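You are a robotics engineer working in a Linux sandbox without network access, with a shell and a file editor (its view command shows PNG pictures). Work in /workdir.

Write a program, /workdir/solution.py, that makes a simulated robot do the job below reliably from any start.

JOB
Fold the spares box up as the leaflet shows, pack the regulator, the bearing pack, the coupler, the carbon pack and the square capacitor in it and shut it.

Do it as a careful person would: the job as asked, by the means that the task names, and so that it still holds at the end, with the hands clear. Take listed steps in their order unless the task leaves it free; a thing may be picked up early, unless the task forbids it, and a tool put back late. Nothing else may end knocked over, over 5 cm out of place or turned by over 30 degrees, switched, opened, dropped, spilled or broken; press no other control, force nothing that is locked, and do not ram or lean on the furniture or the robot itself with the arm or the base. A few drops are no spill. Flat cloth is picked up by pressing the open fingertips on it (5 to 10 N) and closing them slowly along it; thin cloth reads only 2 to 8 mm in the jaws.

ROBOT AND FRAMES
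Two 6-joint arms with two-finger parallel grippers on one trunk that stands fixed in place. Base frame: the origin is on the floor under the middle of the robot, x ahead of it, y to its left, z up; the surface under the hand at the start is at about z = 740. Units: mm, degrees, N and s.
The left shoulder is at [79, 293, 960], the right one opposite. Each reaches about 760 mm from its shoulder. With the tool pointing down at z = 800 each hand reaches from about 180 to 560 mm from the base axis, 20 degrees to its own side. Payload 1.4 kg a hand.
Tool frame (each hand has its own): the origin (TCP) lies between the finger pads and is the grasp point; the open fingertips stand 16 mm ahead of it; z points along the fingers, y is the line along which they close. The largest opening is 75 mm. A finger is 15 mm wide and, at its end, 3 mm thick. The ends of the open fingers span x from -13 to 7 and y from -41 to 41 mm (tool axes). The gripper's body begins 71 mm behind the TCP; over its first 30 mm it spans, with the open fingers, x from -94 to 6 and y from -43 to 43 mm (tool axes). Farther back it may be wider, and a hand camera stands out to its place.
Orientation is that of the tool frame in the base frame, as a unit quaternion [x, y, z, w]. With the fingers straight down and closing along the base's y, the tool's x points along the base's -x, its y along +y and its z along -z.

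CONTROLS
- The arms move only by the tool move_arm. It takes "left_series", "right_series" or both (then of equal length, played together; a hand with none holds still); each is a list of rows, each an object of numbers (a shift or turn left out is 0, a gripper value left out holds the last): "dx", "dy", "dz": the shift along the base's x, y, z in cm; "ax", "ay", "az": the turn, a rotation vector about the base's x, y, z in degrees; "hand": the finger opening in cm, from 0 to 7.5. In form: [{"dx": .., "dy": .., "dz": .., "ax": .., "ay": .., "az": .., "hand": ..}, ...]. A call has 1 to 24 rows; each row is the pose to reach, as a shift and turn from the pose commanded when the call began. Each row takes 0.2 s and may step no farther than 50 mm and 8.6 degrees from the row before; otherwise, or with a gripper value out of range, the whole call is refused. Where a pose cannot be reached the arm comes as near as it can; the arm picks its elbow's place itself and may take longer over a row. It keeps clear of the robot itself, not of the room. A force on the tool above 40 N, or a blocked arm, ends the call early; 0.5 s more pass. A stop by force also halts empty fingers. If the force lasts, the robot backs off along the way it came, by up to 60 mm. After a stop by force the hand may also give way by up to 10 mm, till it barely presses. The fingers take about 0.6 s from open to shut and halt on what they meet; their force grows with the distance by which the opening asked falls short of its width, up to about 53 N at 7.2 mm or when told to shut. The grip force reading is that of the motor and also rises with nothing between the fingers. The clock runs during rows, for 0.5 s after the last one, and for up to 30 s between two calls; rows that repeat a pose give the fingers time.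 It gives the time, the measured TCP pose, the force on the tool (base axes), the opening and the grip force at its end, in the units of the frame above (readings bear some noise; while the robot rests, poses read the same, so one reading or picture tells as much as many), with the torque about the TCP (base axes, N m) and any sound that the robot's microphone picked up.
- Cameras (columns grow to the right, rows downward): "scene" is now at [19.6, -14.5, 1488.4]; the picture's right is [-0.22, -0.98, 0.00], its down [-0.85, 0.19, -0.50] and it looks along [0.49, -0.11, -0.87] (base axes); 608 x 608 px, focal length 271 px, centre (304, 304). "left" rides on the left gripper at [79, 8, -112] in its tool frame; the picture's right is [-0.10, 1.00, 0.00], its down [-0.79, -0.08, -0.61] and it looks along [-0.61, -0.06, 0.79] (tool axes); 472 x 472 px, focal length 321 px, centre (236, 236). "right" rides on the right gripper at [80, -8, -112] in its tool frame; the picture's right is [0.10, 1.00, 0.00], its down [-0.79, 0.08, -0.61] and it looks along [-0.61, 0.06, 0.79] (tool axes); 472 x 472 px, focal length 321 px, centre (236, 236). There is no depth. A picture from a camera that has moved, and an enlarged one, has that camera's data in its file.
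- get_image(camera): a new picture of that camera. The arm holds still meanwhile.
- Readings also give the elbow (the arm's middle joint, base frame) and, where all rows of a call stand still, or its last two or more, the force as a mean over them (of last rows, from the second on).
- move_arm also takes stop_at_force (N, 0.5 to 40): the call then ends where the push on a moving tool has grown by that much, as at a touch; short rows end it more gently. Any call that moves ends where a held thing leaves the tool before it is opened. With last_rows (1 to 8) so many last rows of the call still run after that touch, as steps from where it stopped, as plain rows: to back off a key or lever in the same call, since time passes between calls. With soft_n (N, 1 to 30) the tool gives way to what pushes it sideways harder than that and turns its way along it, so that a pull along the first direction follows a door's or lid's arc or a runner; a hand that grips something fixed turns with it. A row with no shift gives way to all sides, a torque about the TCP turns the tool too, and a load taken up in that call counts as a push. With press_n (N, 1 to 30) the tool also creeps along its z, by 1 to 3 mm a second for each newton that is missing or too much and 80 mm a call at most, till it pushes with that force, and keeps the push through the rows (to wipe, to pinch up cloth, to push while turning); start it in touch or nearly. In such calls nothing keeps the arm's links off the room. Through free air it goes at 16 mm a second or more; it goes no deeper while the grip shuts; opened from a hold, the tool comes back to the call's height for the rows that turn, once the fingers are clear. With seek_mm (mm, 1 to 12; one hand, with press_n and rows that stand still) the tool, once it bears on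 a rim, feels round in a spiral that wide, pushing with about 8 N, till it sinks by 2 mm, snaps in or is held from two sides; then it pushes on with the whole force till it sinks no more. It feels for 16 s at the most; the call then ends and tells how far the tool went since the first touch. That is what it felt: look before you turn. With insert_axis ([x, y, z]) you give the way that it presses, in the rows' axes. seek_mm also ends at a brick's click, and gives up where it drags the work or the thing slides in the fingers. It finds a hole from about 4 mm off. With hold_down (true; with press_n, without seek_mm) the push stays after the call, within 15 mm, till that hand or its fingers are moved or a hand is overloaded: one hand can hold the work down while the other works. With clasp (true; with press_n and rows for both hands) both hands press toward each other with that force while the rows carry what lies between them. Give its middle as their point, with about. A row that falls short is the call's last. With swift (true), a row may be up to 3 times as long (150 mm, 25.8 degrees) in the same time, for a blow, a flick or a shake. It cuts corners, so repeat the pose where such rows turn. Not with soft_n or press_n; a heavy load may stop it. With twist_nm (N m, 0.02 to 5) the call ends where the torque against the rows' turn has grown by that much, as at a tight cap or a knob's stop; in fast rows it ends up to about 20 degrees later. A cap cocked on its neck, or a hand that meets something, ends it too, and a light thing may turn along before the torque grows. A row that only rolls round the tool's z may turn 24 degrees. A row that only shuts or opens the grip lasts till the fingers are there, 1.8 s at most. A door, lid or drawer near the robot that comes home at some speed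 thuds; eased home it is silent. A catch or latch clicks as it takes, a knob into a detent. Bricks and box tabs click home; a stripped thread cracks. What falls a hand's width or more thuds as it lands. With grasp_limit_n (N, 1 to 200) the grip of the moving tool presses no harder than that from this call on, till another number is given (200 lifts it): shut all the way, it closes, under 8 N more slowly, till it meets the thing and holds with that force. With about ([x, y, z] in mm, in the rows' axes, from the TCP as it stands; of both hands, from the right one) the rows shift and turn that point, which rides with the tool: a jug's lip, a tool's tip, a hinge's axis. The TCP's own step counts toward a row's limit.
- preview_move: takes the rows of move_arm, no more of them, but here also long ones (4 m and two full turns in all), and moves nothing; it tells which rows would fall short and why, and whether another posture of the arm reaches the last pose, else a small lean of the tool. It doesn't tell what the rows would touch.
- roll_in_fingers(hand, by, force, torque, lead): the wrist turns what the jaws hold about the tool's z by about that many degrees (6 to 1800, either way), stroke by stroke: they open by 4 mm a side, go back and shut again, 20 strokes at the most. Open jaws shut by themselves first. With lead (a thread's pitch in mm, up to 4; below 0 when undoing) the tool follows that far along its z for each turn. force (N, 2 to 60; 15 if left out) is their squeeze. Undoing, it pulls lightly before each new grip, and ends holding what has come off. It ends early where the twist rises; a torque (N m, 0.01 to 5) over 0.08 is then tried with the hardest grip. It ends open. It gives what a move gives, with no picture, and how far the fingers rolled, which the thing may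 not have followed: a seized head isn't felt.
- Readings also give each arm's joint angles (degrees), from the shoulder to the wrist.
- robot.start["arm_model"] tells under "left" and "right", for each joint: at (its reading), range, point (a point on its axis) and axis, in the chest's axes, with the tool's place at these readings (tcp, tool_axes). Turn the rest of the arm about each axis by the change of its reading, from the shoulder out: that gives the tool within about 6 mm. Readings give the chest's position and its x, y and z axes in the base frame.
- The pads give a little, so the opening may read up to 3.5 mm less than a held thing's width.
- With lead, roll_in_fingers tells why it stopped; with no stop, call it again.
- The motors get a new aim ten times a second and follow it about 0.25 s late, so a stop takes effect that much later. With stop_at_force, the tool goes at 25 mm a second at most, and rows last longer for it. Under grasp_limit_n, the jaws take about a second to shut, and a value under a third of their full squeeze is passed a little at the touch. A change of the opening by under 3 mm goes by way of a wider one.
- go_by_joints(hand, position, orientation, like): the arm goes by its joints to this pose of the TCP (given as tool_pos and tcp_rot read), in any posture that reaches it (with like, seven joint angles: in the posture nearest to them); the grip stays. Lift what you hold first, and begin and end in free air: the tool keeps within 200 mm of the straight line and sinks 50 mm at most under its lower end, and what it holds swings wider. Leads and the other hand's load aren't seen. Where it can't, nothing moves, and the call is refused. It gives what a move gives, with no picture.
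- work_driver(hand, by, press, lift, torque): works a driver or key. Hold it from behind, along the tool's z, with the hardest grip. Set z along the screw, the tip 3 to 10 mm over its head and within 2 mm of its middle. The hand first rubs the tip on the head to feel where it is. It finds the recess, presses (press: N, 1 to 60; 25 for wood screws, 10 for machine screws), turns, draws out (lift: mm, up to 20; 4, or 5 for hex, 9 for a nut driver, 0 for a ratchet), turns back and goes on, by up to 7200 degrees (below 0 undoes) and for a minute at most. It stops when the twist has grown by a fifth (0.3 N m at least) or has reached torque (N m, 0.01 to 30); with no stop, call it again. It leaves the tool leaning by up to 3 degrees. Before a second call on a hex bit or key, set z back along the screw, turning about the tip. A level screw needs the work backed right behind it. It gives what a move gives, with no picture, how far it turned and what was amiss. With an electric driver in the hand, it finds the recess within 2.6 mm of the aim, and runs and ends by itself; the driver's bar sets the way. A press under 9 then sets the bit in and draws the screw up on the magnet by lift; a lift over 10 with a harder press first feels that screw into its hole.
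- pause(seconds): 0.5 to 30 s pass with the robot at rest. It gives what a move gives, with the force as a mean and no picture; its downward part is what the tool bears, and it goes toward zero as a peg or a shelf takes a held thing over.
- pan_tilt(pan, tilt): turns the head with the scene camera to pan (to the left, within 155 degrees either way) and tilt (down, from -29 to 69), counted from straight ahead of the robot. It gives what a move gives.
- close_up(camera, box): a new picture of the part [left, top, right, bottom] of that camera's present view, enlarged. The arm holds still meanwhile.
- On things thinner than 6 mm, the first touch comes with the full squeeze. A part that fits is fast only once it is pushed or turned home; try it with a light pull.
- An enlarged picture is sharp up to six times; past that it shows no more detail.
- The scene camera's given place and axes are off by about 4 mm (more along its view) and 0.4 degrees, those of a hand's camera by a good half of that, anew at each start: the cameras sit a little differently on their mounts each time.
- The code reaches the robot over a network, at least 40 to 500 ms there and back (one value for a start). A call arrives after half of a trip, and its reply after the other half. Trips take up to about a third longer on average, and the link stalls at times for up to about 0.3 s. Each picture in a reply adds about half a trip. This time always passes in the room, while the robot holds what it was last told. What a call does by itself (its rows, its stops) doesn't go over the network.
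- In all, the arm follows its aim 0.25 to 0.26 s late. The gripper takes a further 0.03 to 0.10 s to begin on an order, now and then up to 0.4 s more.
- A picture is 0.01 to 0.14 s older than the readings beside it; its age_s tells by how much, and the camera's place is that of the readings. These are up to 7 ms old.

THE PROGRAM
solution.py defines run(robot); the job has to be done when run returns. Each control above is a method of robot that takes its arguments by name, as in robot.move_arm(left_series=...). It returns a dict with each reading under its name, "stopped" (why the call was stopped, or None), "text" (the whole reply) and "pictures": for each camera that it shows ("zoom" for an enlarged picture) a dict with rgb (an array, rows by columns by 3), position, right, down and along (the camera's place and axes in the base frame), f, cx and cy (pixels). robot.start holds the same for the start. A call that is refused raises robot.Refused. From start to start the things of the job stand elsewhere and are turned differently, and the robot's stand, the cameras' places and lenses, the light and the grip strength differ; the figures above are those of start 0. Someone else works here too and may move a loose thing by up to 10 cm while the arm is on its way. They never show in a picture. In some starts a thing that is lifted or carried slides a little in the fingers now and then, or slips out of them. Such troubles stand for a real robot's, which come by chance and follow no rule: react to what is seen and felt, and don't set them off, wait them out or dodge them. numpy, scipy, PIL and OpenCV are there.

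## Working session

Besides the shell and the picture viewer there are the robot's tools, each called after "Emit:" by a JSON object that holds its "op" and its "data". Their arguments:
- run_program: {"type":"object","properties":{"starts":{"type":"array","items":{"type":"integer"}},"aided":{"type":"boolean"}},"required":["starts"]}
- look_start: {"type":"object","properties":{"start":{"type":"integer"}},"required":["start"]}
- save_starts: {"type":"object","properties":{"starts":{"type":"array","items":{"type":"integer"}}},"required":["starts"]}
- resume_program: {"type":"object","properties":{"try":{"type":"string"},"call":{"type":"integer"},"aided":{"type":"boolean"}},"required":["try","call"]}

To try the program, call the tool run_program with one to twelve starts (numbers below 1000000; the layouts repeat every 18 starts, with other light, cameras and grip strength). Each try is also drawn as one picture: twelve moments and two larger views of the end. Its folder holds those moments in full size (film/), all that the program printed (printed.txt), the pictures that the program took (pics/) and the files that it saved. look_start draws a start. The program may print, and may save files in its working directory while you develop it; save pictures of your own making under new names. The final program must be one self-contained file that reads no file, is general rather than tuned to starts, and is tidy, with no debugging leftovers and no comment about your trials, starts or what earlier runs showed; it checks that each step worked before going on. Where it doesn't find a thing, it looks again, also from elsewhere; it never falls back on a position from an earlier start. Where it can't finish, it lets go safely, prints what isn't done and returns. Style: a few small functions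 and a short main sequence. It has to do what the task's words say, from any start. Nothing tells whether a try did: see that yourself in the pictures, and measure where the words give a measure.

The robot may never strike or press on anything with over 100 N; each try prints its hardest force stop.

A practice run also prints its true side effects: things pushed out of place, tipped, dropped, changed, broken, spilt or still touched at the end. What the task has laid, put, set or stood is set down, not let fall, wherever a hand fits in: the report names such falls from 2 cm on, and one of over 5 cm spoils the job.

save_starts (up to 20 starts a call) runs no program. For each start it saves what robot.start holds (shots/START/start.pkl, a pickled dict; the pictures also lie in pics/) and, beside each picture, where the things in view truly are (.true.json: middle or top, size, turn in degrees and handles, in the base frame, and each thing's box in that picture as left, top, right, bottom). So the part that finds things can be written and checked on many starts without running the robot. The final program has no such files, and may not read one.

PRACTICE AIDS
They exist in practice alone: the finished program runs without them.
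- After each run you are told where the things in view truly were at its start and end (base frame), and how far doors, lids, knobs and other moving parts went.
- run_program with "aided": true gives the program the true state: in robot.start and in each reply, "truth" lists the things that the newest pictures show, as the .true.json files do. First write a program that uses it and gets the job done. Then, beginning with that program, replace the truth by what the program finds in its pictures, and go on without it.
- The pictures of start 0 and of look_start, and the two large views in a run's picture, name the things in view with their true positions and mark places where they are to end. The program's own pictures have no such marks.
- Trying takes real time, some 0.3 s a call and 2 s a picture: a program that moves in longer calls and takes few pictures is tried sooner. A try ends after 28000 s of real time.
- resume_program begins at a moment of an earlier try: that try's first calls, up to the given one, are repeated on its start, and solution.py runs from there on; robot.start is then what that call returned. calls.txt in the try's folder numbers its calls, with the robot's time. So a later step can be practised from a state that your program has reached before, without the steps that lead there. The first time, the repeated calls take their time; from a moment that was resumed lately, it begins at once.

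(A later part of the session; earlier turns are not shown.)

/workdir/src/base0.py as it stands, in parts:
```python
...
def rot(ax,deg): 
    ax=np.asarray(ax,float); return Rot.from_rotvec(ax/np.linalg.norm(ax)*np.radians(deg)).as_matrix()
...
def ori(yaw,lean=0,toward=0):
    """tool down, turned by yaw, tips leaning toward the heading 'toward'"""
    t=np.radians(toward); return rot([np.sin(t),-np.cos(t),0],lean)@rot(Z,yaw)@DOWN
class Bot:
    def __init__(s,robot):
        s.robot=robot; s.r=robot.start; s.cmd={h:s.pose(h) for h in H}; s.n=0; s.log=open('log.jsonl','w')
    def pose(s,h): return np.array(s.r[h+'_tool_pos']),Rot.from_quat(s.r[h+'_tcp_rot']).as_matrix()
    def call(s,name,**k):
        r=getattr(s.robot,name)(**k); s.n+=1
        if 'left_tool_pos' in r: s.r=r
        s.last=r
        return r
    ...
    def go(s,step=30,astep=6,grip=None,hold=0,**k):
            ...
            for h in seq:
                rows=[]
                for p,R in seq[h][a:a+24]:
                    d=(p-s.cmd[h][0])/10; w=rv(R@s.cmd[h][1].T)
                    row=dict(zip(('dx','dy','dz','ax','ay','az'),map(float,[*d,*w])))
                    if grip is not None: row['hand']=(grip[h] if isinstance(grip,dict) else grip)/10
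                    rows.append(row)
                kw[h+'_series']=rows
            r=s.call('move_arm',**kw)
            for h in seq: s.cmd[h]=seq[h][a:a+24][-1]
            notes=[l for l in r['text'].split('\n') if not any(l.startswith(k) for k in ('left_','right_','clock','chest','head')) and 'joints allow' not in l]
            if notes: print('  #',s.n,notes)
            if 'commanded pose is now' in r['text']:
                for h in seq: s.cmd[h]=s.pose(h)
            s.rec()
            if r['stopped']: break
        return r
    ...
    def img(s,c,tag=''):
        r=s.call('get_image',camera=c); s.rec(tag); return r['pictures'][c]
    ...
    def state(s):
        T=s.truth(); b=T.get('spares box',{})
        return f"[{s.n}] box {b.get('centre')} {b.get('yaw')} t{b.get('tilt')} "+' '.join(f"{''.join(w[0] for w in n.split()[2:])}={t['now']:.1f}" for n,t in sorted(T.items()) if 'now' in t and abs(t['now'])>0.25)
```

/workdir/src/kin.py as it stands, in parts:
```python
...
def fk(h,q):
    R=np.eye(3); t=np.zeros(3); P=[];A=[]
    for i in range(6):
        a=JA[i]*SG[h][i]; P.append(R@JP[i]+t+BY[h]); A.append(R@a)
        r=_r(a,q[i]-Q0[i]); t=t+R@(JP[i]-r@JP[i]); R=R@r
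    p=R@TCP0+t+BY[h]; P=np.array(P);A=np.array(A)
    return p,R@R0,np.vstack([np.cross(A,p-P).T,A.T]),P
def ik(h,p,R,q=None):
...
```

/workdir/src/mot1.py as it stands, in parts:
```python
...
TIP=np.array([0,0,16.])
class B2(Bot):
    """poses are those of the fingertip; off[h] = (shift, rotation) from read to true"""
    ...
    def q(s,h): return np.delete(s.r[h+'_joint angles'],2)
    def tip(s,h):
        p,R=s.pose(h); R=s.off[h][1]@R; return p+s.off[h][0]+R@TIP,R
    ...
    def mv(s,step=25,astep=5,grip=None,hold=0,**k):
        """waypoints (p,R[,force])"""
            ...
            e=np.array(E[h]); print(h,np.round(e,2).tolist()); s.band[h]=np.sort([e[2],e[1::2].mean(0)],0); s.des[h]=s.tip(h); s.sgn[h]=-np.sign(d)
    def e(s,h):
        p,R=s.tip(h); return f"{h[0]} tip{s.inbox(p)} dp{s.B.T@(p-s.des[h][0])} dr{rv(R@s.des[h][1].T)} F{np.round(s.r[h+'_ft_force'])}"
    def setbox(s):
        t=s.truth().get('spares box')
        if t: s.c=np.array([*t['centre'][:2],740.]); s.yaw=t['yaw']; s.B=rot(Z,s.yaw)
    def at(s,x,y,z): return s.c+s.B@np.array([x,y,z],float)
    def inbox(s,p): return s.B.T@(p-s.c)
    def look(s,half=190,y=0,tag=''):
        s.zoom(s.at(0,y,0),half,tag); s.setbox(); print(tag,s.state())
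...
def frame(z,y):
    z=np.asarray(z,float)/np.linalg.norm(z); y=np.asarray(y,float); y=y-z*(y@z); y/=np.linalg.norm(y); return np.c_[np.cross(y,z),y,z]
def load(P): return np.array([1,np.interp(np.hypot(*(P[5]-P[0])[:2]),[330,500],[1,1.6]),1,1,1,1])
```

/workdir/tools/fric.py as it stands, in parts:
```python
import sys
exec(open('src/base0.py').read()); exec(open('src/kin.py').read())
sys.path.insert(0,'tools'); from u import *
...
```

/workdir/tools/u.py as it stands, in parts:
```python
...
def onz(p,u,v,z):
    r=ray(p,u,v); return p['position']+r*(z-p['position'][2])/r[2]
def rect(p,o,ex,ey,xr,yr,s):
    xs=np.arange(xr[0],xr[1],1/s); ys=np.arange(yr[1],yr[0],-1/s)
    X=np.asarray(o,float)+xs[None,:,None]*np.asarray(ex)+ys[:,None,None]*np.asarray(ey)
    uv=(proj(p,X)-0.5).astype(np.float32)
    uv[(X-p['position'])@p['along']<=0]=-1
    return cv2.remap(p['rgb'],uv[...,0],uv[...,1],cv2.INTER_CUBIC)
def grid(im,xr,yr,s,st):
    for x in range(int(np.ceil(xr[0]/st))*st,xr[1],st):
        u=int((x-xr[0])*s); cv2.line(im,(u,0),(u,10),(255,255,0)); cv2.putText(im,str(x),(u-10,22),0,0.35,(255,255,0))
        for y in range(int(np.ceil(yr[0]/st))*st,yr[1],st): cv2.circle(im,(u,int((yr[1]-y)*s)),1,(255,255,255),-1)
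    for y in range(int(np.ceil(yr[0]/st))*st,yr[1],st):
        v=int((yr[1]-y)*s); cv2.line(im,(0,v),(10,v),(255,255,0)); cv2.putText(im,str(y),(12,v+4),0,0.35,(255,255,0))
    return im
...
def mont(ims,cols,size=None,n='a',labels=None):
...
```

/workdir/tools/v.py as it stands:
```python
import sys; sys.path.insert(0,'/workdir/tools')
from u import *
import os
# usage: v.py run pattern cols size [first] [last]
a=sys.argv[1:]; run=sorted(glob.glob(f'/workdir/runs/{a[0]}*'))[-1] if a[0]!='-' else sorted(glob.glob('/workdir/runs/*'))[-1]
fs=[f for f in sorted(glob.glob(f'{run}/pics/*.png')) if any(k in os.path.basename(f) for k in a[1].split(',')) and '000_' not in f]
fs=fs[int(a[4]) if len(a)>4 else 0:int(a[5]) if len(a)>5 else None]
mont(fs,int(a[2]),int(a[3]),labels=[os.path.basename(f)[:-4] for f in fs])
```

Emit:
{"op": "resume_program", "data": {"try": "007_start12", "call": 12, "aided": true}}

```text
start 12: the program ran to its end; ended at 61 s after 36 calls; force stops 1, the hardest at 40 N; side effects: spares box is still touched; picture: runs/008_start12/film.png
truly, at the start (base frame, mm): spares box middle [421.0, -156.0, 741.0], turned 153.0 degrees; regulator middle [669.0, -109.0, 756.0], turned -48.0 degrees; spares box inside top [420.0, -157.0, 743.0], turned 153.0 degrees; bearing pack middle [592.0, 174.0, 749.0], turned 11.0 degrees; coupler middle [712.0, -67.0, 750.0], turned 134.0 degrees; carbon pack middle [556.0, 54.0, 750.0], turned 9.0 degrees; square capacitor middle [629.0, 18.0, 757.0], turned -178.0 degrees; spares box back wall middle [373.0, -250.0, 741.0], turned to -0.0 degrees (shut 90.0, open 0.0); spares box left back ear middle [476.0, -302.0, 741.0], turned to 0.0 degrees (shut 90.0, open 0.0); spares box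 lid middle [327.0, -339.0, 741.0], turned to 0.0 degrees (shut 90.0, open 0.0); spares box right back ear middle [270.0, -197.0, 741.0], turned to 0.0 degrees (shut 90.0, open 0.0); spares box left side middle [524.0, -209.0, 741.0], turned to 0.0 degrees (shut 90.0, open 0.0); spares box right side middle [318.0, -103.0, 741.0], turned to 0.0 degrees (shut 90.0, open 0.0); spares box left lid wing middle [419.0, -390.0, 741.0], turned to 0.0 degrees (shut 90.0, open 0.0); spares box right lid wing middle [232.0, -294.0, 741.0], turned to 0.0 degrees (shut 90.0, open 0.0); spares box front wall middle [469.0, -62.0, 741.0], turned to -0.0 degrees (shut 90.0, open 0.0)
truly, at the end (base frame, mm): spares box middle [456.0, -178.0, 741.0], turned 148.0 degrees; regulator middle [669.0, -109.0, 756.0], turned -48.0 degrees; spares box inside top [455.0, -179.0, 743.0], turned 148.0 degrees; bearing pack middle [592.0, 174.0, 749.0], turned 11.0 degrees; coupler middle [712.0, -67.0, 750.0], turned 134.0 degrees; carbon pack middle [556.0, 54.0, 750.0], turned 9.0 degrees; square capacitor middle [629.0, 18.0, 757.0], turned -178.0 degrees; spares box right side middle [358.0, -116.0, 741.0], turned to -0.0 degrees (shut 90.0, open 0.0); spares box back wall middle [399.0, -267.0, 741.0], turned to -0.0 degrees (shut 90.0, open 0.0); spares box right back ear middle [302.0, -205.0, 742.0], turned to 0.2 degrees (shut 90.0, open 0.0); spares box left side middle [553.0, -239.0, 742.0], turned to 0.2 degrees (shut 90.0, open 0.0); spares box right front ear middle [415.0, -25.0, 742.0], turned to 0.2 degrees (shut 90.0, open 0.0); spares box left back ear middle [497.0, -328.0, 742.0], turned to 0.1 degrees (shut 90.0, open 0.0); spares box front wall middle [512.0, -88.0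, 742.0], turned to 0.0 degrees (shut 90.0, open 0.0); spares box lid middle [346.0, -352.0, 741.0], turned to 0.0 degrees (shut 90.0, open 0.0); spares box wall top middle [526.0, -65.0, 742.0], turned to -0.0 degrees (shut 90.0, open 0.0)
truly, parts that move: spares box back wall turns from 90 (shut) to 0 (open) degrees: -0 at the start, -0 to 0.1 on the way, -0 at the end; spares box left back ear turns from 90 (shut) to 0 (open) degrees: 0 at the start, 0 to 0.1 on the way, 0.1 at the end; spares box lid turns from 90 (shut) to 0 (open) degrees: 0 at the start, -0.1 to 0 on the way, 0 at the end; spares box right back ear turns from 90 (shut) to 0 (open) degrees: 0 at the start, 0 to 0.2 on the way, 0.2 at the end; spares box left side turns from 90 (shut) to 0 (open) degrees: 0 at the start, 0 to 0.2 on the way, 0.2 at the end; spares box right side turns from 90 (shut) to 0 (open) degrees: 0 at the start, 0 to 1 on the way, -0 at the end; spares box left lid wing turns from 90 (shut) to 0 (open) degrees: 0 at the start, 0 to 0 on the way, 0 at the end; spares box right lid wing turns from 90 (shut) to 0 (open) degrees: 0 at the start, 0 to 0 on the way, 0 at the end
--- 0 0
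[155.2  -0.8   4.8] [ 0.4 -0.8 10.4]
  # 15 ['left hand out of reach, approached as far as the arm can: row 5 (row 5: the arm would meet the other arm; short by 18.0 mm and 4.0 degrees)']
[150.   -3.1   5.4] [15.2 -6.3  7.9] [15] box [421.0, -156.0, 741.0] 153.0 t0 
[148.5  -2.3   5.3] [-4.1  6.7  8.4] [17] box [421.0, -156.0, 741.0] 153.0 t0 
  # 18 ['left hand out of reach, approached as far as the arm can: row 1 (row 1: the arm would meet the other arm; short by 23.0 mm and 2.0 degrees)']
[148.1  -2.3   6.2] [-7.8  8.3  3.3] [18] box [421.0, -156.0, 741.0] 153.0 t0 
  # 20 ['left hand out of reach, approached as far as the arm can: row 1 (row 1: the arm would meet the other arm; short by 11.0 mm and 2.0 degrees)']
 [21] box [421.0, -156.0, 741.0] 153.0 t0 
--- 12 0
[150.   -0.7   0.8] [13.2 -7.6 30.3]
[146.9  -2.2   2.3] [20.2 -3.7 26. ] [24] box [421.0, -156.0, 741.0] 153.0 t0 
[146.3  -1.7   3.6] [ 6.2  4.6 17.7] [26] box [421.0, -156.0, 741.0] 153.0 t0 
[136.8   1.3   4.3] [11.4 -3.   3.5] [27] box [422.0, -156.0, 741.0] 153.0 t0 
 [30] box [422.0, -157.0, 741.0] 153.0 t0 
--- 25 30
[145.7   2.7  -1.1] [15.  -5.4 30. ]
[141.5   1.8   1.7] [23.1 -2.6 27.3] [33] box [432.0, -162.0, 741.0] 152.0 t0 fw=0.3 rs=1.0
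  # 35 ['stops so far: 1, the hardest at 40 N', 'stopped in row 2 (left hand): the force on the tool passed its limit at 40 N (the readings are from after the stop); the commanded pose is now the measured one']
[129.   10.1   4.9] [ 2.6 -4.9 -0.3] [35] box [433.0, -162.0, 741.0] 152.0 t0 fw=0.3 rs=0.9
  # 36 ['stops so far: 1, the hardest at 40 N']
[107.2   4.7  35.4] [ 0.6 -0.4 -4.3] [36] box [433.0, -162.0, 741.0] 152.0 t0 fw=0.3 rs=0.9
  # 38 ['stops so far: 1, the hardest at 40 N']
 [39] box [433.0, -162.0, 741.0] 152.0 t0 fw=0.3 rs=0.9
--- 10 30
  # 40 ['stops so far: 1, the hardest at 40 N']
  # 41 ['stops so far: 1, the hardest at 40 N']
[162.7  -5.6   4. ] [-0.7  1.7 11.9]
  # 42 ['stops so far: 1, the hardest at 40 N']
[116.8 -10.6   5.9] [11.9 -7.3  3.3] [42] box [450.0, -173.0, 741.0] 149.0 t0 
  # 44 ['stops so far: 1, the hardest at 40 N']
[107.6   0.4  13.2] [-11.3   7.2  -3.8] [44] box [456.0, -178.0, 742.0] 148.0 t0 
  # 45 ['stops so far: 1, the hardest at 40 N']
[105.3   1.5  25.4] [-8.9  6.1 -3.6] [45] box [456.0, -178.0, 742.0] 148.0 t0 
  # 47 ['stops so far: 1, the hardest at 40 N']
 [48] box [456.0, -178.0, 741.0] 148.0 t0
```

```bash
cd /workdir; ls runs; python3 tools/v.py - zoom 6 300
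```

```text
002_start1
003_start1
004_start16
005_start16
006_start12
007_start12
008_start12
```

View /workdir/view/a.png

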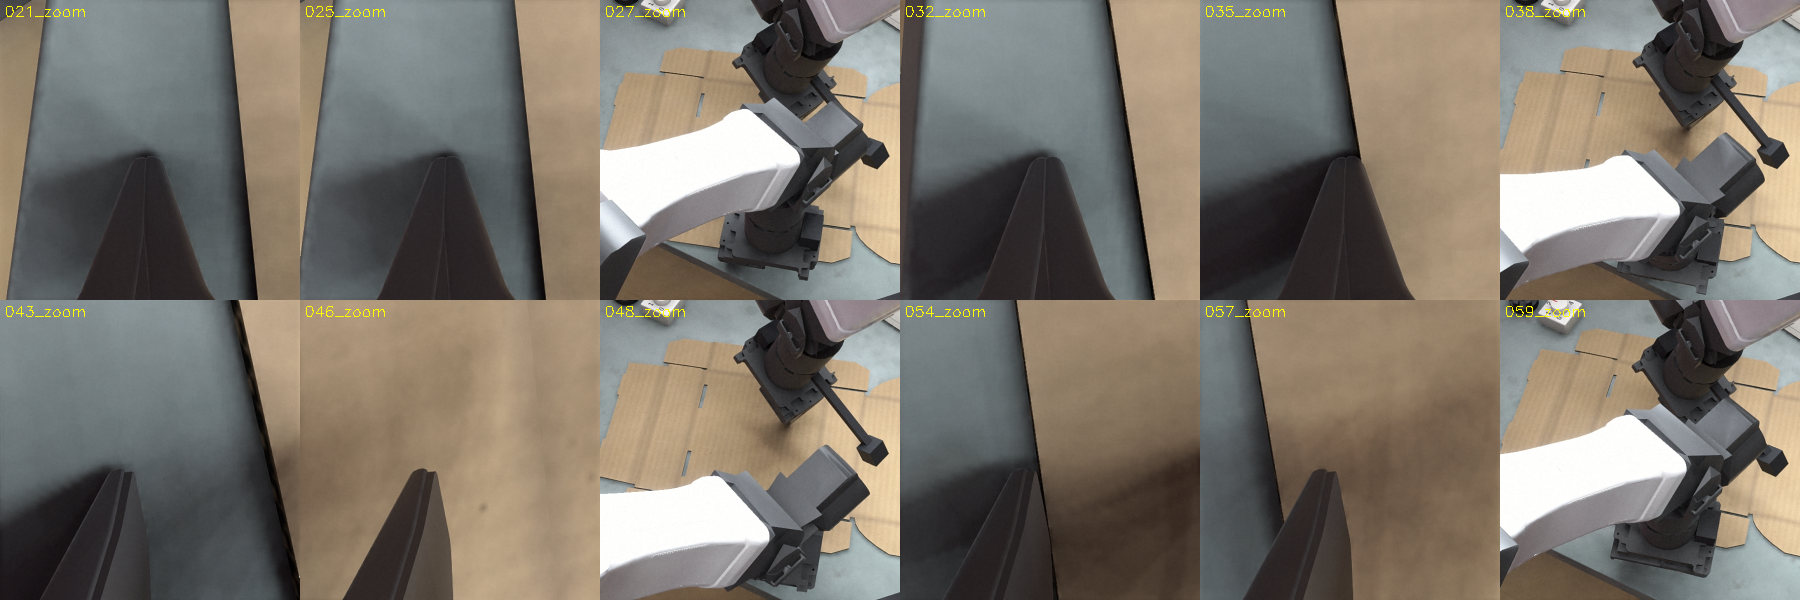

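```bash
cd /workdir; python3 - <<'E'
s=open('src/base0.py').read()
s=s.replace("            r=s.call('move_arm',**kw)\n","""            pv=s.robot.preview_move(**{a:v for a,v in kw.items() if 'series' in a})
            if 'short' in pv['text'] and 'no row' not in pv['text'].lower(): print('PREVIEW',pv['text'][:400]); raise Short()
            if not hasattr(s,'said'): s.said=1; print('pv',pv['text'])
            r=s.call('move_arm',**kw)
""")
s=s.replace("class Bot:","class Short(Exception): pass\nclass Bot:")
s=s.replace("for h in seq: s.cmd[h]=s.pose(h)","for h in H: s.cmd[h]=s.pose(h)")
s=s.replace("'chest','head')","'chest','head','stops so')")
open('src/base0.py','w').write(s)
E
cat > src/e3.py <<'E'
def run(robot):
    b=B2(robot,('007_start12',11)); b.setbox()
    RR=ori(0,20,45)
    b.mv(right=(b.at(-50,30,20),RR))
    b.mv(right=[(b.at(-50,30,3),RR),(b.at(-50,30,3),RR,[0,0,-12])],step=6); print(b.e('right'))
    def RL(l): l=np.radians(l); return b.B@frame([-np.sin(l),0,-np.cos(l)],[-1,0,0])
    for lean,g,fz,fx in ((25,30,1.5,5),(15,20,1.5,5),(25,30,1.5,9)):
      try:
        b.setbox()
        R=RL(lean); o=R[:,1]*g/2; print('---',lean,g)
        zz=lambda:b.call('close_up',camera='left',box=[190-g,150,270-g,230])
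        b.mv(left=(b.at(150,-20,20)+o,R),grip=g)
        b.mv(left=[(b.at(150,-20,2)+o,R),(b.at(150,-20,2)+o,R,[0,0,-fz])],step=6); P=lambda:(b.inbox(b.tip('left')[0]-b.tip('left')[1][:,1]*g/2),b.B.T@b.r['left_ft_force']); print(*P())
        b.mv(left=[(b.at(137,-20,2)+o,R,[0,0,-fz]),(b.at(137,-20,2)+o,R,b.B@[-fx,0,-fz])],step=4); print(*P(),b.state()); zz()
        for z,f in ((2,0),(5,.5),(9,1),(14,1)):
            b.mv(left=(b.at(137,-20,z)+o,R,b.B@[-fx,0,f]),step=2); print(*P(),b.state())
        zz()
        b.mv(left=(b.at(150,-20,25)+o,R)); b.look()
      except Short: pass
E
cat src/base0.py src/kin.py src/mot1.py src/e3.py > solution.py
```

```text
(no output)
```

Emit:
{"op": "resume_program", "data": {"try": "007_start12", "call": 11, "aided": true}}

```text
start 12: the program ran to its end; ended at 66 s after 61 calls; force stops 0; side effects: spares box is still touched; picture: runs/009_start12/film.png
truly, at the start (base frame, mm): spares box middle [421.0, -156.0, 741.0], turned 153.0 degrees; regulator middle [669.0, -109.0, 756.0], turned -48.0 degrees; spares box inside top [420.0, -157.0, 743.0], turned 153.0 degrees; bearing pack middle [592.0, 174.0, 749.0], turned 11.0 degrees; coupler middle [712.0, -67.0, 750.0], turned 134.0 degrees; carbon pack middle [556.0, 54.0, 750.0], turned 9.0 degrees; square capacitor middle [629.0, 18.0, 757.0], turned -178.0 degrees; spares box back wall middle [373.0, -250.0, 741.0], turned to -0.0 degrees (shut 90.0, open 0.0); spares box left back ear middle [476.0, -302.0, 741.0], turned to 0.0 degrees (shut 90.0, open 0.0); spares box lid middle [327.0, -339.0, 741.0], turned to 0.0 degrees (shut 90.0, open 0.0); spares box right back ear middle [270.0, -197.0, 741.0], turned to 0.0 degrees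 (shut 90.0, open 0.0); spares box left side middle [524.0, -209.0, 741.0], turned to 0.0 degrees (shut 90.0, open 0.0); spares box right side middle [318.0, -103.0, 741.0], turned to 0.0 degrees (shut 90.0, open 0.0); spares box left lid wing middle [419.0, -390.0, 741.0], turned to 0.0 degrees (shut 90.0, open 0.0); spares box right lid wing middle [232.0, -294.0, 741.0], turned to 0.0 degrees (shut 90.0, open 0.0); spares box front wall middle [469.0, -62.0, 741.0], turned to -0.0 degrees (shut 90.0, open 0.0)
truly, at the end (base frame, mm): spares box middle [429.0, -156.0, 741.0], turned 151.0 degrees; regulator middle [669.0, -109.0, 756.0], turned -48.0 degrees; spares box inside top [428.0, -158.0, 743.0], turned 151.0 degrees; bearing pack middle [592.0, 174.0, 749.0], turned 11.0 degrees; coupler middle [712.0, -67.0, 750.0], turned 134.0 degrees; carbon pack middle [556.0, 54.0, 750.0], turned 9.0 degrees; square capacitor middle [629.0, 18.0, 757.0], turned -178.0 degrees; spares box right side middle [328.0, -99.0, 742.0], turned to 0.0 degrees (shut 90.0, open 0.0); spares box left side middle [530.0, -213.0, 741.0], turned to 0.1 degrees (shut 90.0, open 0.0); spares box back wall middle [377.0, -248.0, 741.0], turned to 0.1 degrees (shut 90.0, open 0.0); spares box left back ear middle [478.0, -305.0, 742.0], turned to 0.1 degrees (shut 90.0, open 0.0); spares box right front ear middle [381.0, -6.0, 742.0], turned to 0.0 degrees (shut 90.0, open 0.0); spares box right back ear middle [277.0, -191.0, 742.0], turned to 0.1 degrees (shut 90.0, open 0.0); spares box front wall middle [481.0, -64.0, 742.0], turned to -0.0 degrees (shut 90.0, open 0.0); spares box left front ear middle [583.0, -119.0, 742.0], turned to -0.0 degrees (shut 90.0, open 0.0); spares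 box wall top middle [495.0, -40.0, 742.0], turned to -0.0 degrees (shut 90.0, open 0.0)
truly, parts that move: spares box back wall turns from 90 (shut) to 0 (open) degrees: -0 at the start, -0 to 0.1 on the way, 0.1 at the end; spares box left back ear turns from 90 (shut) to 0 (open) degrees: 0 at the start, 0 to 0.1 on the way, 0.1 at the end; spares box lid turns from 90 (shut) to 0 (open) degrees: 0 at the start, 0 to 0 on the way, 0 at the end; spares box right back ear turns from 90 (shut) to 0 (open) degrees: 0 at the start, 0 to 0.1 on the way, 0.1 at the end; spares box left side turns from 90 (shut) to 0 (open) degrees: 0 at the start, 0 to 0.1 on the way, 0.1 at the end; spares box right side turns from 90 (shut) to 0 (open) degrees: 0 at the start, 0 to 1.3 on the way, 0 at the end; spares box left lid wing turns from 90 (shut) to 0 (open) degrees: 0 at the start, 0 to 0 on the way, 0 at the end; spares box right lid wing turns from 90 (shut) to 0 (open) degrees: 0 at the start, 0 to 0 on the way, 0 at the end
pv every row is in reach
r tip[-50.2  29.8   4.6] dp[-0.2 -0.2  1.6] dr[ 0.4  0.1 -0.3] F[ 1. -0. 19.]
--- 25 30
[155.8 -22.4   2.9] [-0.5  1.4 10.8]
[135.6 -23.8   3.9] [ 8.9 -5.4  4.9] [16] box [421.0, -156.0, 741.0] 153.0 t0 
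[135.1 -22.6   4.5] [2.8 0.7 6.2] [18] box [421.0, -156.0, 741.0] 153.0 t0 
[134.7 -20.4   7. ] [-3.8  6.2 -5.1] [19] box [421.0, -156.0, 741.0] 153.0 t0 
[118.7  -8.6  19.8] [ 0.3 -0.3 -5.5] [20] box [421.0, -156.0, 741.0] 153.0 t0 
[115.3  -7.3  27.7] [-0.8  1.4 -5.1] [21] box [421.0, -156.0, 741.0] 153.0 t0 
 [24] box [421.0, -156.0, 741.0] 153.0 t0 
--- 15 20
[155.1 -21.2   3.7] [-1.6  1.   9.5]
[135.8 -23.3   4.8] [11.9 -5.3  3.9] [27] box [421.0, -156.0, 741.0] 153.0 t0 
[135.6 -22.8   4.8] [1.5 2.1 6.4] [29] box [421.0, -156.0, 741.0] 153.0 t0 
[135.3 -22.7   6. ] [-6.2  6.7 -4.5] [30] box [421.0, -156.0, 741.0] 153.0 t0 
[124.9 -14.1  17.5] [-2.3  1.9 -4.1] [31] box [421.0, -156.0, 741.0] 153.0 t0 rs=1.3
[112.6  -6.5  26.8] [ 0.1  1.4 -5.7] [32] box [421.0, -156.0, 741.0] 153.0 t0 rs=1.3
 [35] box [421.0, -156.0, 741.0] 153.0 t0 rs=1.3
--- 25 30
[150.4 -21.3   3.1] [-1.2  1.6  7. ]
[133.7 -22.2   4.5] [13.3 -3.1  4.1] [38] box [422.0, -156.0, 741.0] 153.0 t0 rs=0.9
[130.4 -23.7   4.9] [3.7 1.  3.6] [40] box [425.0, -156.0, 741.0] 152.0 t0 rs=0.4
[95.8 -9.4 29. ] [ 1.5 -1.  -5.5] [41] box [429.0, -156.0, 741.0] 151.0 t0 
[92.2 -6.4 33.6] [ 0.6 -0.4 -5.7] [42] box [429.0, -156.0, 741.0] 151.0 t0 
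[89.4 -4.8 45.3] [ 0.1 -0.3 -4.9] [43] box [429.0, -156.0, 741.0] 151.0 t0 
 [46] box [429.0, -156.0, 741.0] 151.0 t0
```

```bash
cd /workdir; python3 tools/v.py - zoom 6 300; head -16 runs/009*/calls.txt | tail -6
```

```text
11 18.2 s move_arm
12 18.5 s preview_move
13 20.3 s move_arm
14 20.5 s preview_move
15 22.7 s move_arm
16 22.9 s preview_move
```

View /workdir/view/a.png

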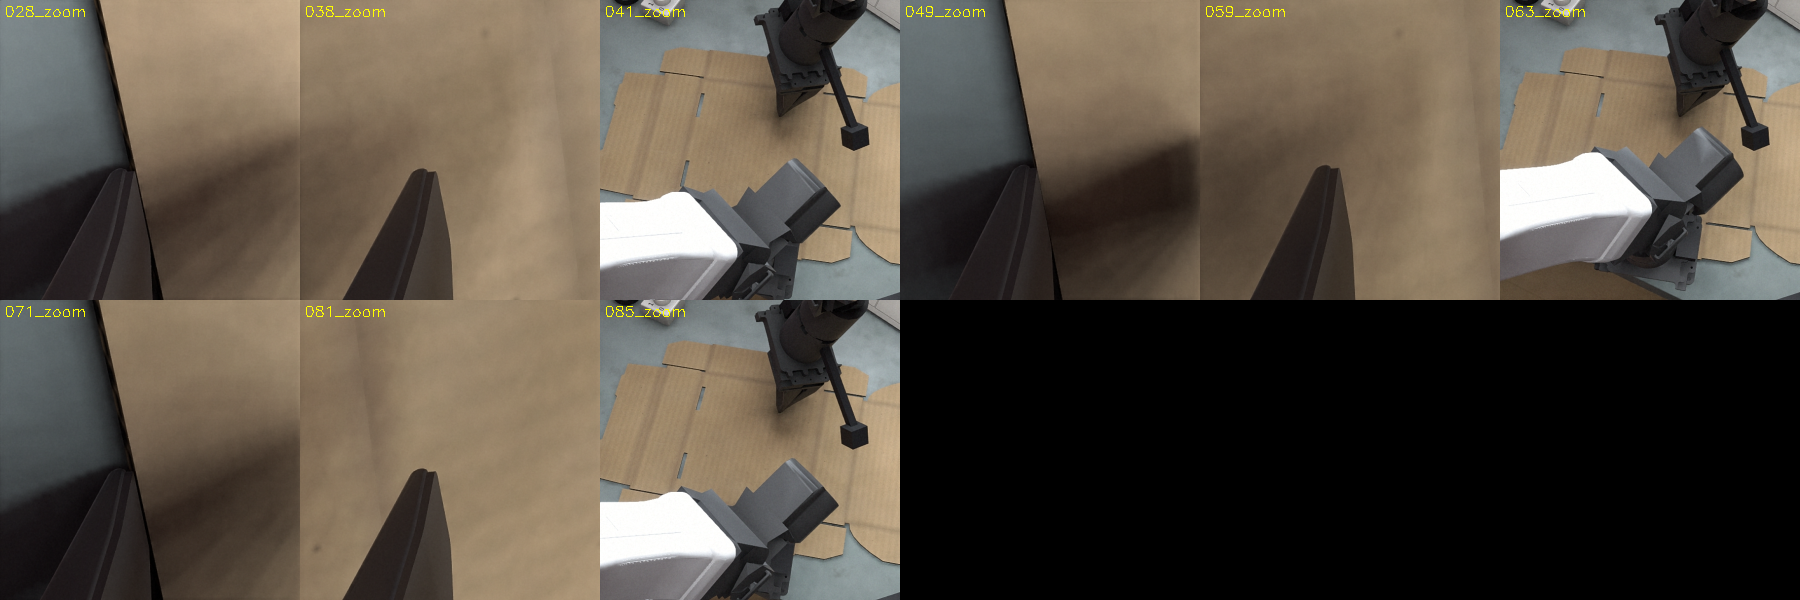

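```bash
cd /workdir; python3 - <<'E'
s=open('src/base0.py').read()
s=s.replace("if 'series' in a})\n","if 'series' in a}); s.n+=1\n").replace("            if not hasattr(s,'said'): s.said=1; print('pv',pv['text'])\n","")
open('src/base0.py','w').write(s)
s=open('src/mot1.py').read()
s=s.replace("    def e(s,h):","""    def je(s,h):
        return ik(h,*s.cmd[h],s.q(h))[0]-s.q(h)
    def e(s,h):""")
open('src/mot1.py','w').write(s)
E
cat > src/e3.py <<'E'
def run(robot):
    b=B2(robot,('007_start12',11)); b.setbox()
    RR=ori(0,20,45)
    def RL(l): l=np.radians(l); return b.B@frame([-np.sin(l),0,-np.cos(l)],[-1,0,0])
    b.mv(right=(b.at(-50,30,20),RR),left=(b.at(200,-60,40),RL(20)))
    b.mv(right=[(b.at(-50,30,3),RR),(b.at(-50,30,3),RR,[0,0,-3])],step=6); print(b.e('right'))
    b.mv(right=(b.at(0,25,3),RR,[0,0,-3]),step=6); print(b.e('right'),b.state()); b.setbox()
    b.des['right']=b.tip('right'); b.mv(right=(*b.des['right'],[0,0,-12]))
    g=40; R=RL(22); o=R[:,1]*g/2; y=-55
    P=lambda:(b.inbox(b.tip('left')[0]-b.tip('left')[1][:,1]*g/2),b.je('left'))
    b.mv(left=(b.at(160,y,20)+o,R),grip=g); b.img('left'); b.look()
    b.mv(left=(b.at(160,y,-15)+o,R),step=6); print(*P())
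    b.mv(left=(b.at(133,y,-15)+o,R,b.B@[-1,0,0]),step=4); print(*P(),b.state()); b.img('left')
    for a in (5,10,15,20,30,40,50,60,70,80,90):
        t=np.radians(a)
        b.mv(left=(b.at(91.5-6+48*np.cos(t),y,-15+48*np.sin(t))+o,R,b.B@[-1,0,0]),step=4); print(a,*P(),b.state())
        if a in (30,60,90): b.img('left')
    b.look()
E
cat src/base0.py src/kin.py src/mot1.py src/e3.py > solution.py
```

```text
(no output)
```

Emit:
{"op": "resume_program", "data": {"try": "007_start12", "call": 11, "aided": true}}

```text
start 12: the program ran to its end; ended at 53 s after 43 calls; force stops 0; side effects: spares box is still touched; picture: runs/010_start12/film.png
truly, at the start (base frame, mm): spares box middle [421.0, -156.0, 741.0], turned 153.0 degrees; regulator middle [669.0, -109.0, 756.0], turned -48.0 degrees; spares box inside top [420.0, -157.0, 743.0], turned 153.0 degrees; bearing pack middle [592.0, 174.0, 749.0], turned 11.0 degrees; coupler middle [712.0, -67.0, 750.0], turned 134.0 degrees; carbon pack middle [556.0, 54.0, 750.0], turned 9.0 degrees; square capacitor middle [629.0, 18.0, 757.0], turned -178.0 degrees; spares box back wall middle [373.0, -250.0, 741.0], turned to -0.0 degrees (shut 90.0, open 0.0); spares box left back ear middle [476.0, -302.0, 741.0], turned to 0.0 degrees (shut 90.0, open 0.0); spares box lid middle [327.0, -339.0, 741.0], turned to 0.0 degrees (shut 90.0, open 0.0); spares box right back ear middle [270.0, -197.0, 741.0], turned to 0.0 degrees (shut 90.0, open 0.0); spares box left side middle [524.0, -209.0, 741.0], turned to 0.0 degrees (shut 90.0, open 0.0); spares box right side middle [318.0, -103.0, 741.0], turned to 0.0 degrees (shut 90.0, open 0.0); spares box left lid wing middle [419.0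, -390.0, 741.0], turned to 0.0 degrees (shut 90.0, open 0.0); spares box right lid wing middle [232.0, -294.0, 741.0], turned to 0.0 degrees (shut 90.0, open 0.0); spares box front wall middle [469.0, -62.0, 741.0], turned to -0.0 degrees (shut 90.0, open 0.0)
truly, at the end (base frame, mm): spares box middle [405.0, -140.0, 741.0], turned 152.0 degrees; regulator middle [669.0, -109.0, 756.0], turned -48.0 degrees; spares box inside top [404.0, -142.0, 743.0], turned 152.0 degrees; bearing pack middle [592.0, 174.0, 749.0], turned 11.0 degrees; coupler middle [712.0, -67.0, 750.0], turned 134.0 degrees; carbon pack middle [556.0, 54.0, 750.0], turned 9.0 degrees; square capacitor middle [629.0, 18.0, 757.0], turned -178.0 degrees; spares box left side middle [507.0, -194.0, 742.0], turned to 0.2 degrees (shut 90.0, open 0.0); spares box right side middle [302.0, -86.0, 742.0], turned to 0.1 degrees (shut 90.0, open 0.0); spares box back wall middle [355.0, -234.0, 742.0], turned to 0.1 degrees (shut 90.0, open 0.0); spares box right front ear middle [352.0, 9.0, 742.0], turned to 0.0 degrees (shut 90.0, open 0.0); spares box left back ear middle [458.0, -287.0, 742.0], turned to 0.0 degrees (shut 90.0, open 0.0); spares box front wall middle [454.0, -46.0, 742.0], turned to 0.0 degrees (shut 90.0, open 0.0); spares box wall top middle [467.0, -22.0, 742.0], turned to -0.0 degrees (shut 90.0, open 0.0); spares box inner wall middle [479.0, 2.0, 742.0], turned to -0.0 degrees (shut 90.0, open 0.0); spares box left front ear middle [557.0, -99.0, 742.0], turned to -0.0 degrees (shut 90.0, open 0.0)
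truly, parts that move: spares box back wall turns from 90 (shut) to 0 (open) degrees: -0 at the start, -0 to 0.1 on the way, 0.1 at the end; spares box left back ear turns from 90 (shut) to 0 (open) degrees: 0 at the start, 0 to 0 on the way, 0 at the end; spares box lid turns from 90 (shut) to 0 (open) degrees: 0 at the start, 0 to 0 on the way, -0 at the end; spares box right back ear turns from 90 (shut) to 0 (open) degrees: 0 at the start, 0 to 0.1 on the way, 0.1 at the end; spares box left side turns from 90 (shut) to 0 (open) degrees: 0 at the start, 0 to 0.2 on the way, 0.2 at the end; spares box right side turns from 90 (shut) to 0 (open) degrees: 0 at the start, 0 to 7.2 on the way, 0.1 at the end; spares box left lid wing turns from 90 (shut) to 0 (open) degrees: 0 at the start, 0 to 0 on the way, 0 at the end; spares box right lid wing turns from 90 (shut) to 0 (open) degrees: 0 at the start, 0 to 0 on the way, 0 at the end
r tip[-48.   28.4   6.1] dp[ 2.  -1.6  3.1] dr[ 0.6  0.2 -0.1] F[ 0. -1. 10.]
r tip[-16.4  21.7   7.2] dp[-16.4  -3.3   4.2] dr[-1.1 -3.3 -0.9] F[10. -1.  1.] [17] box [401.0, -141.0, 741.0] 154.0 t0 
 [23] box [401.0, -140.0, 741.0] 154.0 t0 
[161.7 -55.3 -10.6] [-0.2  2.1  1.  -2.8 -1.  -0.9]
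[131.3 -52.4 -10.7] [-0.7  1.7 -1.3  0.2 -0.9 -1.2] [27] box [401.0, -141.0, 741.0] 154.0 t0 
5 [131.  -52.4  -9.7] [-0.6 -2.   0.4  0.8 -0.5  0.3] [30] box [401.0, -141.0, 741.0] 154.0 t0 
10 [131.4 -55.1  -7.6] [-0.4 -2.1  0.1  0.8 -0.3  0.7] [32] box [401.0, -141.0, 741.0] 154.0 t0 rs=0.5
15 [132.1 -55.6  -4.8] [-0.3 -2.4 -1.5  0.6  0.5 -0.3] [34] box [401.0, -141.0, 741.0] 154.0 t0 rs=1.5
20 [132.6 -56.2  -2.8] [-0.6 -2.8 -1.1 -0.2  0.1 -1.5] [36] box [401.0, -141.0, 741.0] 154.0 t0 rs=2.7
30 [133.8 -56.2   2.7] [-0.6 -2.8 -1.4 -0.6 -0.1 -1.4] [38] box [401.0, -141.0, 741.0] 154.0 t0 rs=4.1
40 [132.8 -58.7   7.1] [-0.6 -2.9 -2.  -0.6  1.9 -1.6] [41] box [402.0, -140.0, 741.0] 153.0 t0 rs=6.1
50 [130.9 -61.5  10.7] [-0.7 -2.8 -2.6 -0.8  1.5 -1.5] [43] box [404.0, -140.0, 742.0] 152.0 t0 rs=7.2
60 [103.2 -53.9  29.7] [-0.5  0.5 -1.4  1.5  0.4 -0.9] [45] box [405.0, -140.0, 741.0] 152.0 t0 
70 [ 95.1 -52.3  32.8] [-0.4  1.4 -1.2  1.5 -1.  -1.1] [48] box [405.0, -140.0, 741.0] 152.0 t0 
80 [ 87.3 -52.4  36.1] [-0.4  1.6 -1.2  1.3 -1.  -1. ] [50] box [405.0, -140.0, 741.0] 152.0 t0 
90 [ 79.3 -52.3  36.2] [-0.5  1.6 -1.3  1.4 -1.  -1.1] [52] box [405.0, -140.0, 741.0] 152.0 t0 
 [54] box [405.0, -140.0, 741.0] 152.0 t0
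```

```bash
cd /workdir; python3 tools/v.py - _ 6 300 -6
```

```text
(no output)
```

View /workdir/view/a.png

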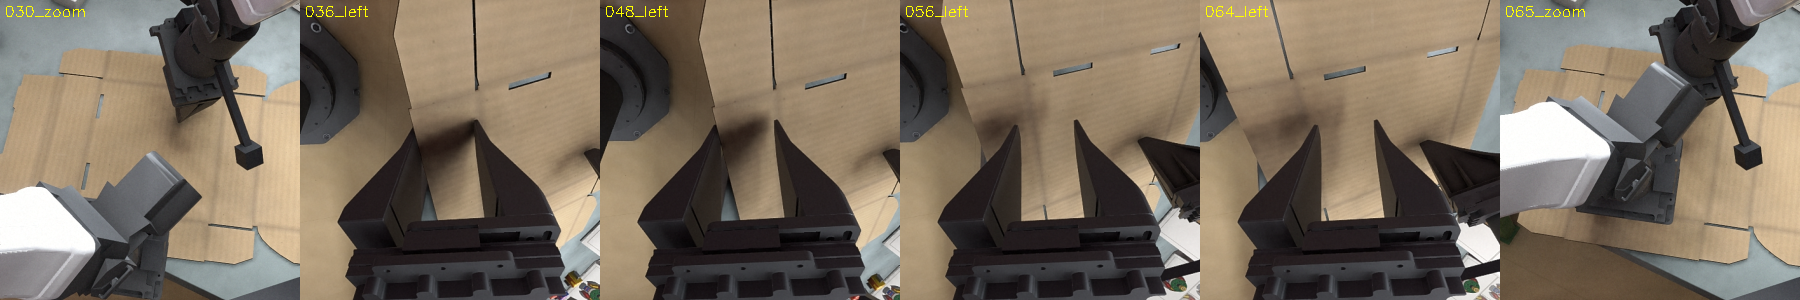

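```bash
cd /workdir; cat > tools/force.py <<'E'
import sys,glob
for f in('base0','kin','mot1'): exec(open(f'src/{f}.py').read())
run=sorted(glob.glob(f'runs/{sys.argv[1]}*'))[-1]; h=sys.argv[2]; a,bb=int(sys.argv[3]),int(sys.argv[4])
L=[json.loads(l) for l in open(run+'/log.jsonl')]; prev=None
for d in L:
    if 'left_tool_pos' not in d: continue
    q=np.delete(d[h+'_joint angles'],2)
    if a<=d['n']<=bb:
        T={t['name']:t for t in d['truth']}; B=rot(Z,T['spares box']['yaw'])
        qc=ik(h,*map(np.array,d['cmd'][h]),q)[0]; p,R,J,P=fk(h,q); band=np.array(d['band'][h])*load(P)
        dq=q-prev; s=np.clip(dq/0.2,-1,1); e=qc-q-(band[0]+(band[1]-band[0])*(s+1)/2)
        sd=np.radians(0.25+(1-abs(s))*band[1])*KP
        Jt=(J[:3]+np.cross(J[3:].T,R@TIP).T)/1000
        A=Jt.T/sd[:,None]; F=np.linalg.lstsq(A,np.radians(e)*KP/sd,rcond=None)[0]
        print(d['n'],'dq',dq,'e',e,'F',B.T@F,'res',round(np.linalg.norm(A@F-np.radians(e)*KP/sd),1),'read',-B.T@d[h+'_ft_force'],[t['now'] for t in T.values() if abs(t.get('now',0))>.4])
    prev=q
E
python3 tools/force.py 010 left 25 48
```

```text
25 dq [ 0.1  4.9  1.4 -5.4 -0.7 -0.3] e [-0.4  0.8 -0.1 -1.   0.4  0.2] F [-2.2 -0.6 -3.5] res 2.1 read [-1.5 -0.5 -8.5] []
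27 dq [-2.3  3.4 -6.5  1.8 -0.4 -2.3] e [-0.3  0.4 -0.1 -1.3  0.5 -0.1] F [-1.9 -0.3 -1.9] res 0.9 read [-8.8  3.8 -4.6] []
30 dq [ 0.  -0.2  0.   0.1  0.   0. ] e [-0.6 -0.1  0.5  0.1 -0.6  0.2] F [-0.1 -0.3  0.3] res 1.1 read [ 3.3 -4.6  5.1] []
32 dq [-0.3 -0.4  0.   0.8 -0.1  0.2] e [-0.  -0.3  0.2 -0.8  0.4 -0.5] F [-0.5 -0.   0.9] res 1.3 read [ 1.9 -2.5  5.8] [0.5]
34 dq [ 0.  -0.3 -0.3  1.   0.1 -0.1] e [-0.3 -0.5 -0.2 -1.  -0.3  0.3] F [-0.1  0.6  1.3] res 1.1 read [-1.4 -0.1  8.3] [1.5]
36 dq [ 0.   0.  -0.8  1.6  0.   0. ] e [-0.6 -2.6  0.2 -1.7  0.  -1.5] F [-2.8 -0.5 -3.7] res 2.3 read [-2.2  0.2  6.5] [2.7]
38 dq [-0.3 -0.7 -0.7  2.  -0.9 -0.4] e [-0.2 -0.9 -0.2 -2.1  1.2 -0.3] F [-1.2  0.1  2. ] res 2.3 read [-1.  -1.3  7.6] [4.1]
41 dq [-0.4 -0.3 -0.8  1.7 -0.1 -0.2] e [-0.2 -1.  -0.8 -2.1  2.6 -0.4] F [-1.3 -0.3  3.1] res 0.8 read [-3.   0.   7.9] [6.1]
43 dq [-0.4 -0.1 -1.1  1.8  0.1 -0.5] e [-0.3 -1.7 -1.4 -2.3  0.7 -0.4] F [-0.6  0.4  5.2] res 2.1 read [-3.8 -0.3  8.8] [7.2]
45 dq [-0.7 -0.6 -3.2 -0.7  0.8 -1.2] e [-0.1  2.5 -0.1  3.2 -1.1  0.3] F [ 0.2 -1.2 -5.5] res 6.4 read [-6.8  3.5  0.6] []
48 dq [-0.7  0.7 -2.4  1.4 -0.6 -0.3] e [ 0.  -0.   0.1 -0.   0.4  0. ] F [-0.1 -0.3  0.1] res 0.8 read [-9.6  4.3 -2.5] []
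```

```bash
cd /workdir
python3 - <<'E'
import sys; sys.path.insert(0,'tools')
from u import *
p=load('shots/0/pics/000_scene')
for uv in [(514,461),(51,593),(470,356),(190,411),(380,365),(301,497),(278,497)]: print(uv,onz(p,*uv,893))
ims=[]
for s in (12,16,9,7):
    p=load(f'shots/{s}/pics/000_scene')
    ims.append(grid(rect(p,[0,0,740],[0,-1,0],[1,0,0],(-450,750),(-100,1100),0.6),(-450,750),(-100,1100),0.6,100))
mont(ims,2)
E
```

```text
(514, 461) [ -68.9 -404.2  893. ]
(51, 593) [-71.6 413.2 893. ]
(470, 356) [ 138.1 -429.4  893. ]
(190, 411) [155.9 196.8 893. ]
(380, 365) [ 162.8 -221.1  893. ]
(301, 497) [-36.    3.4 893. ]
(278, 497) [-27.   43.8 893. ]
```

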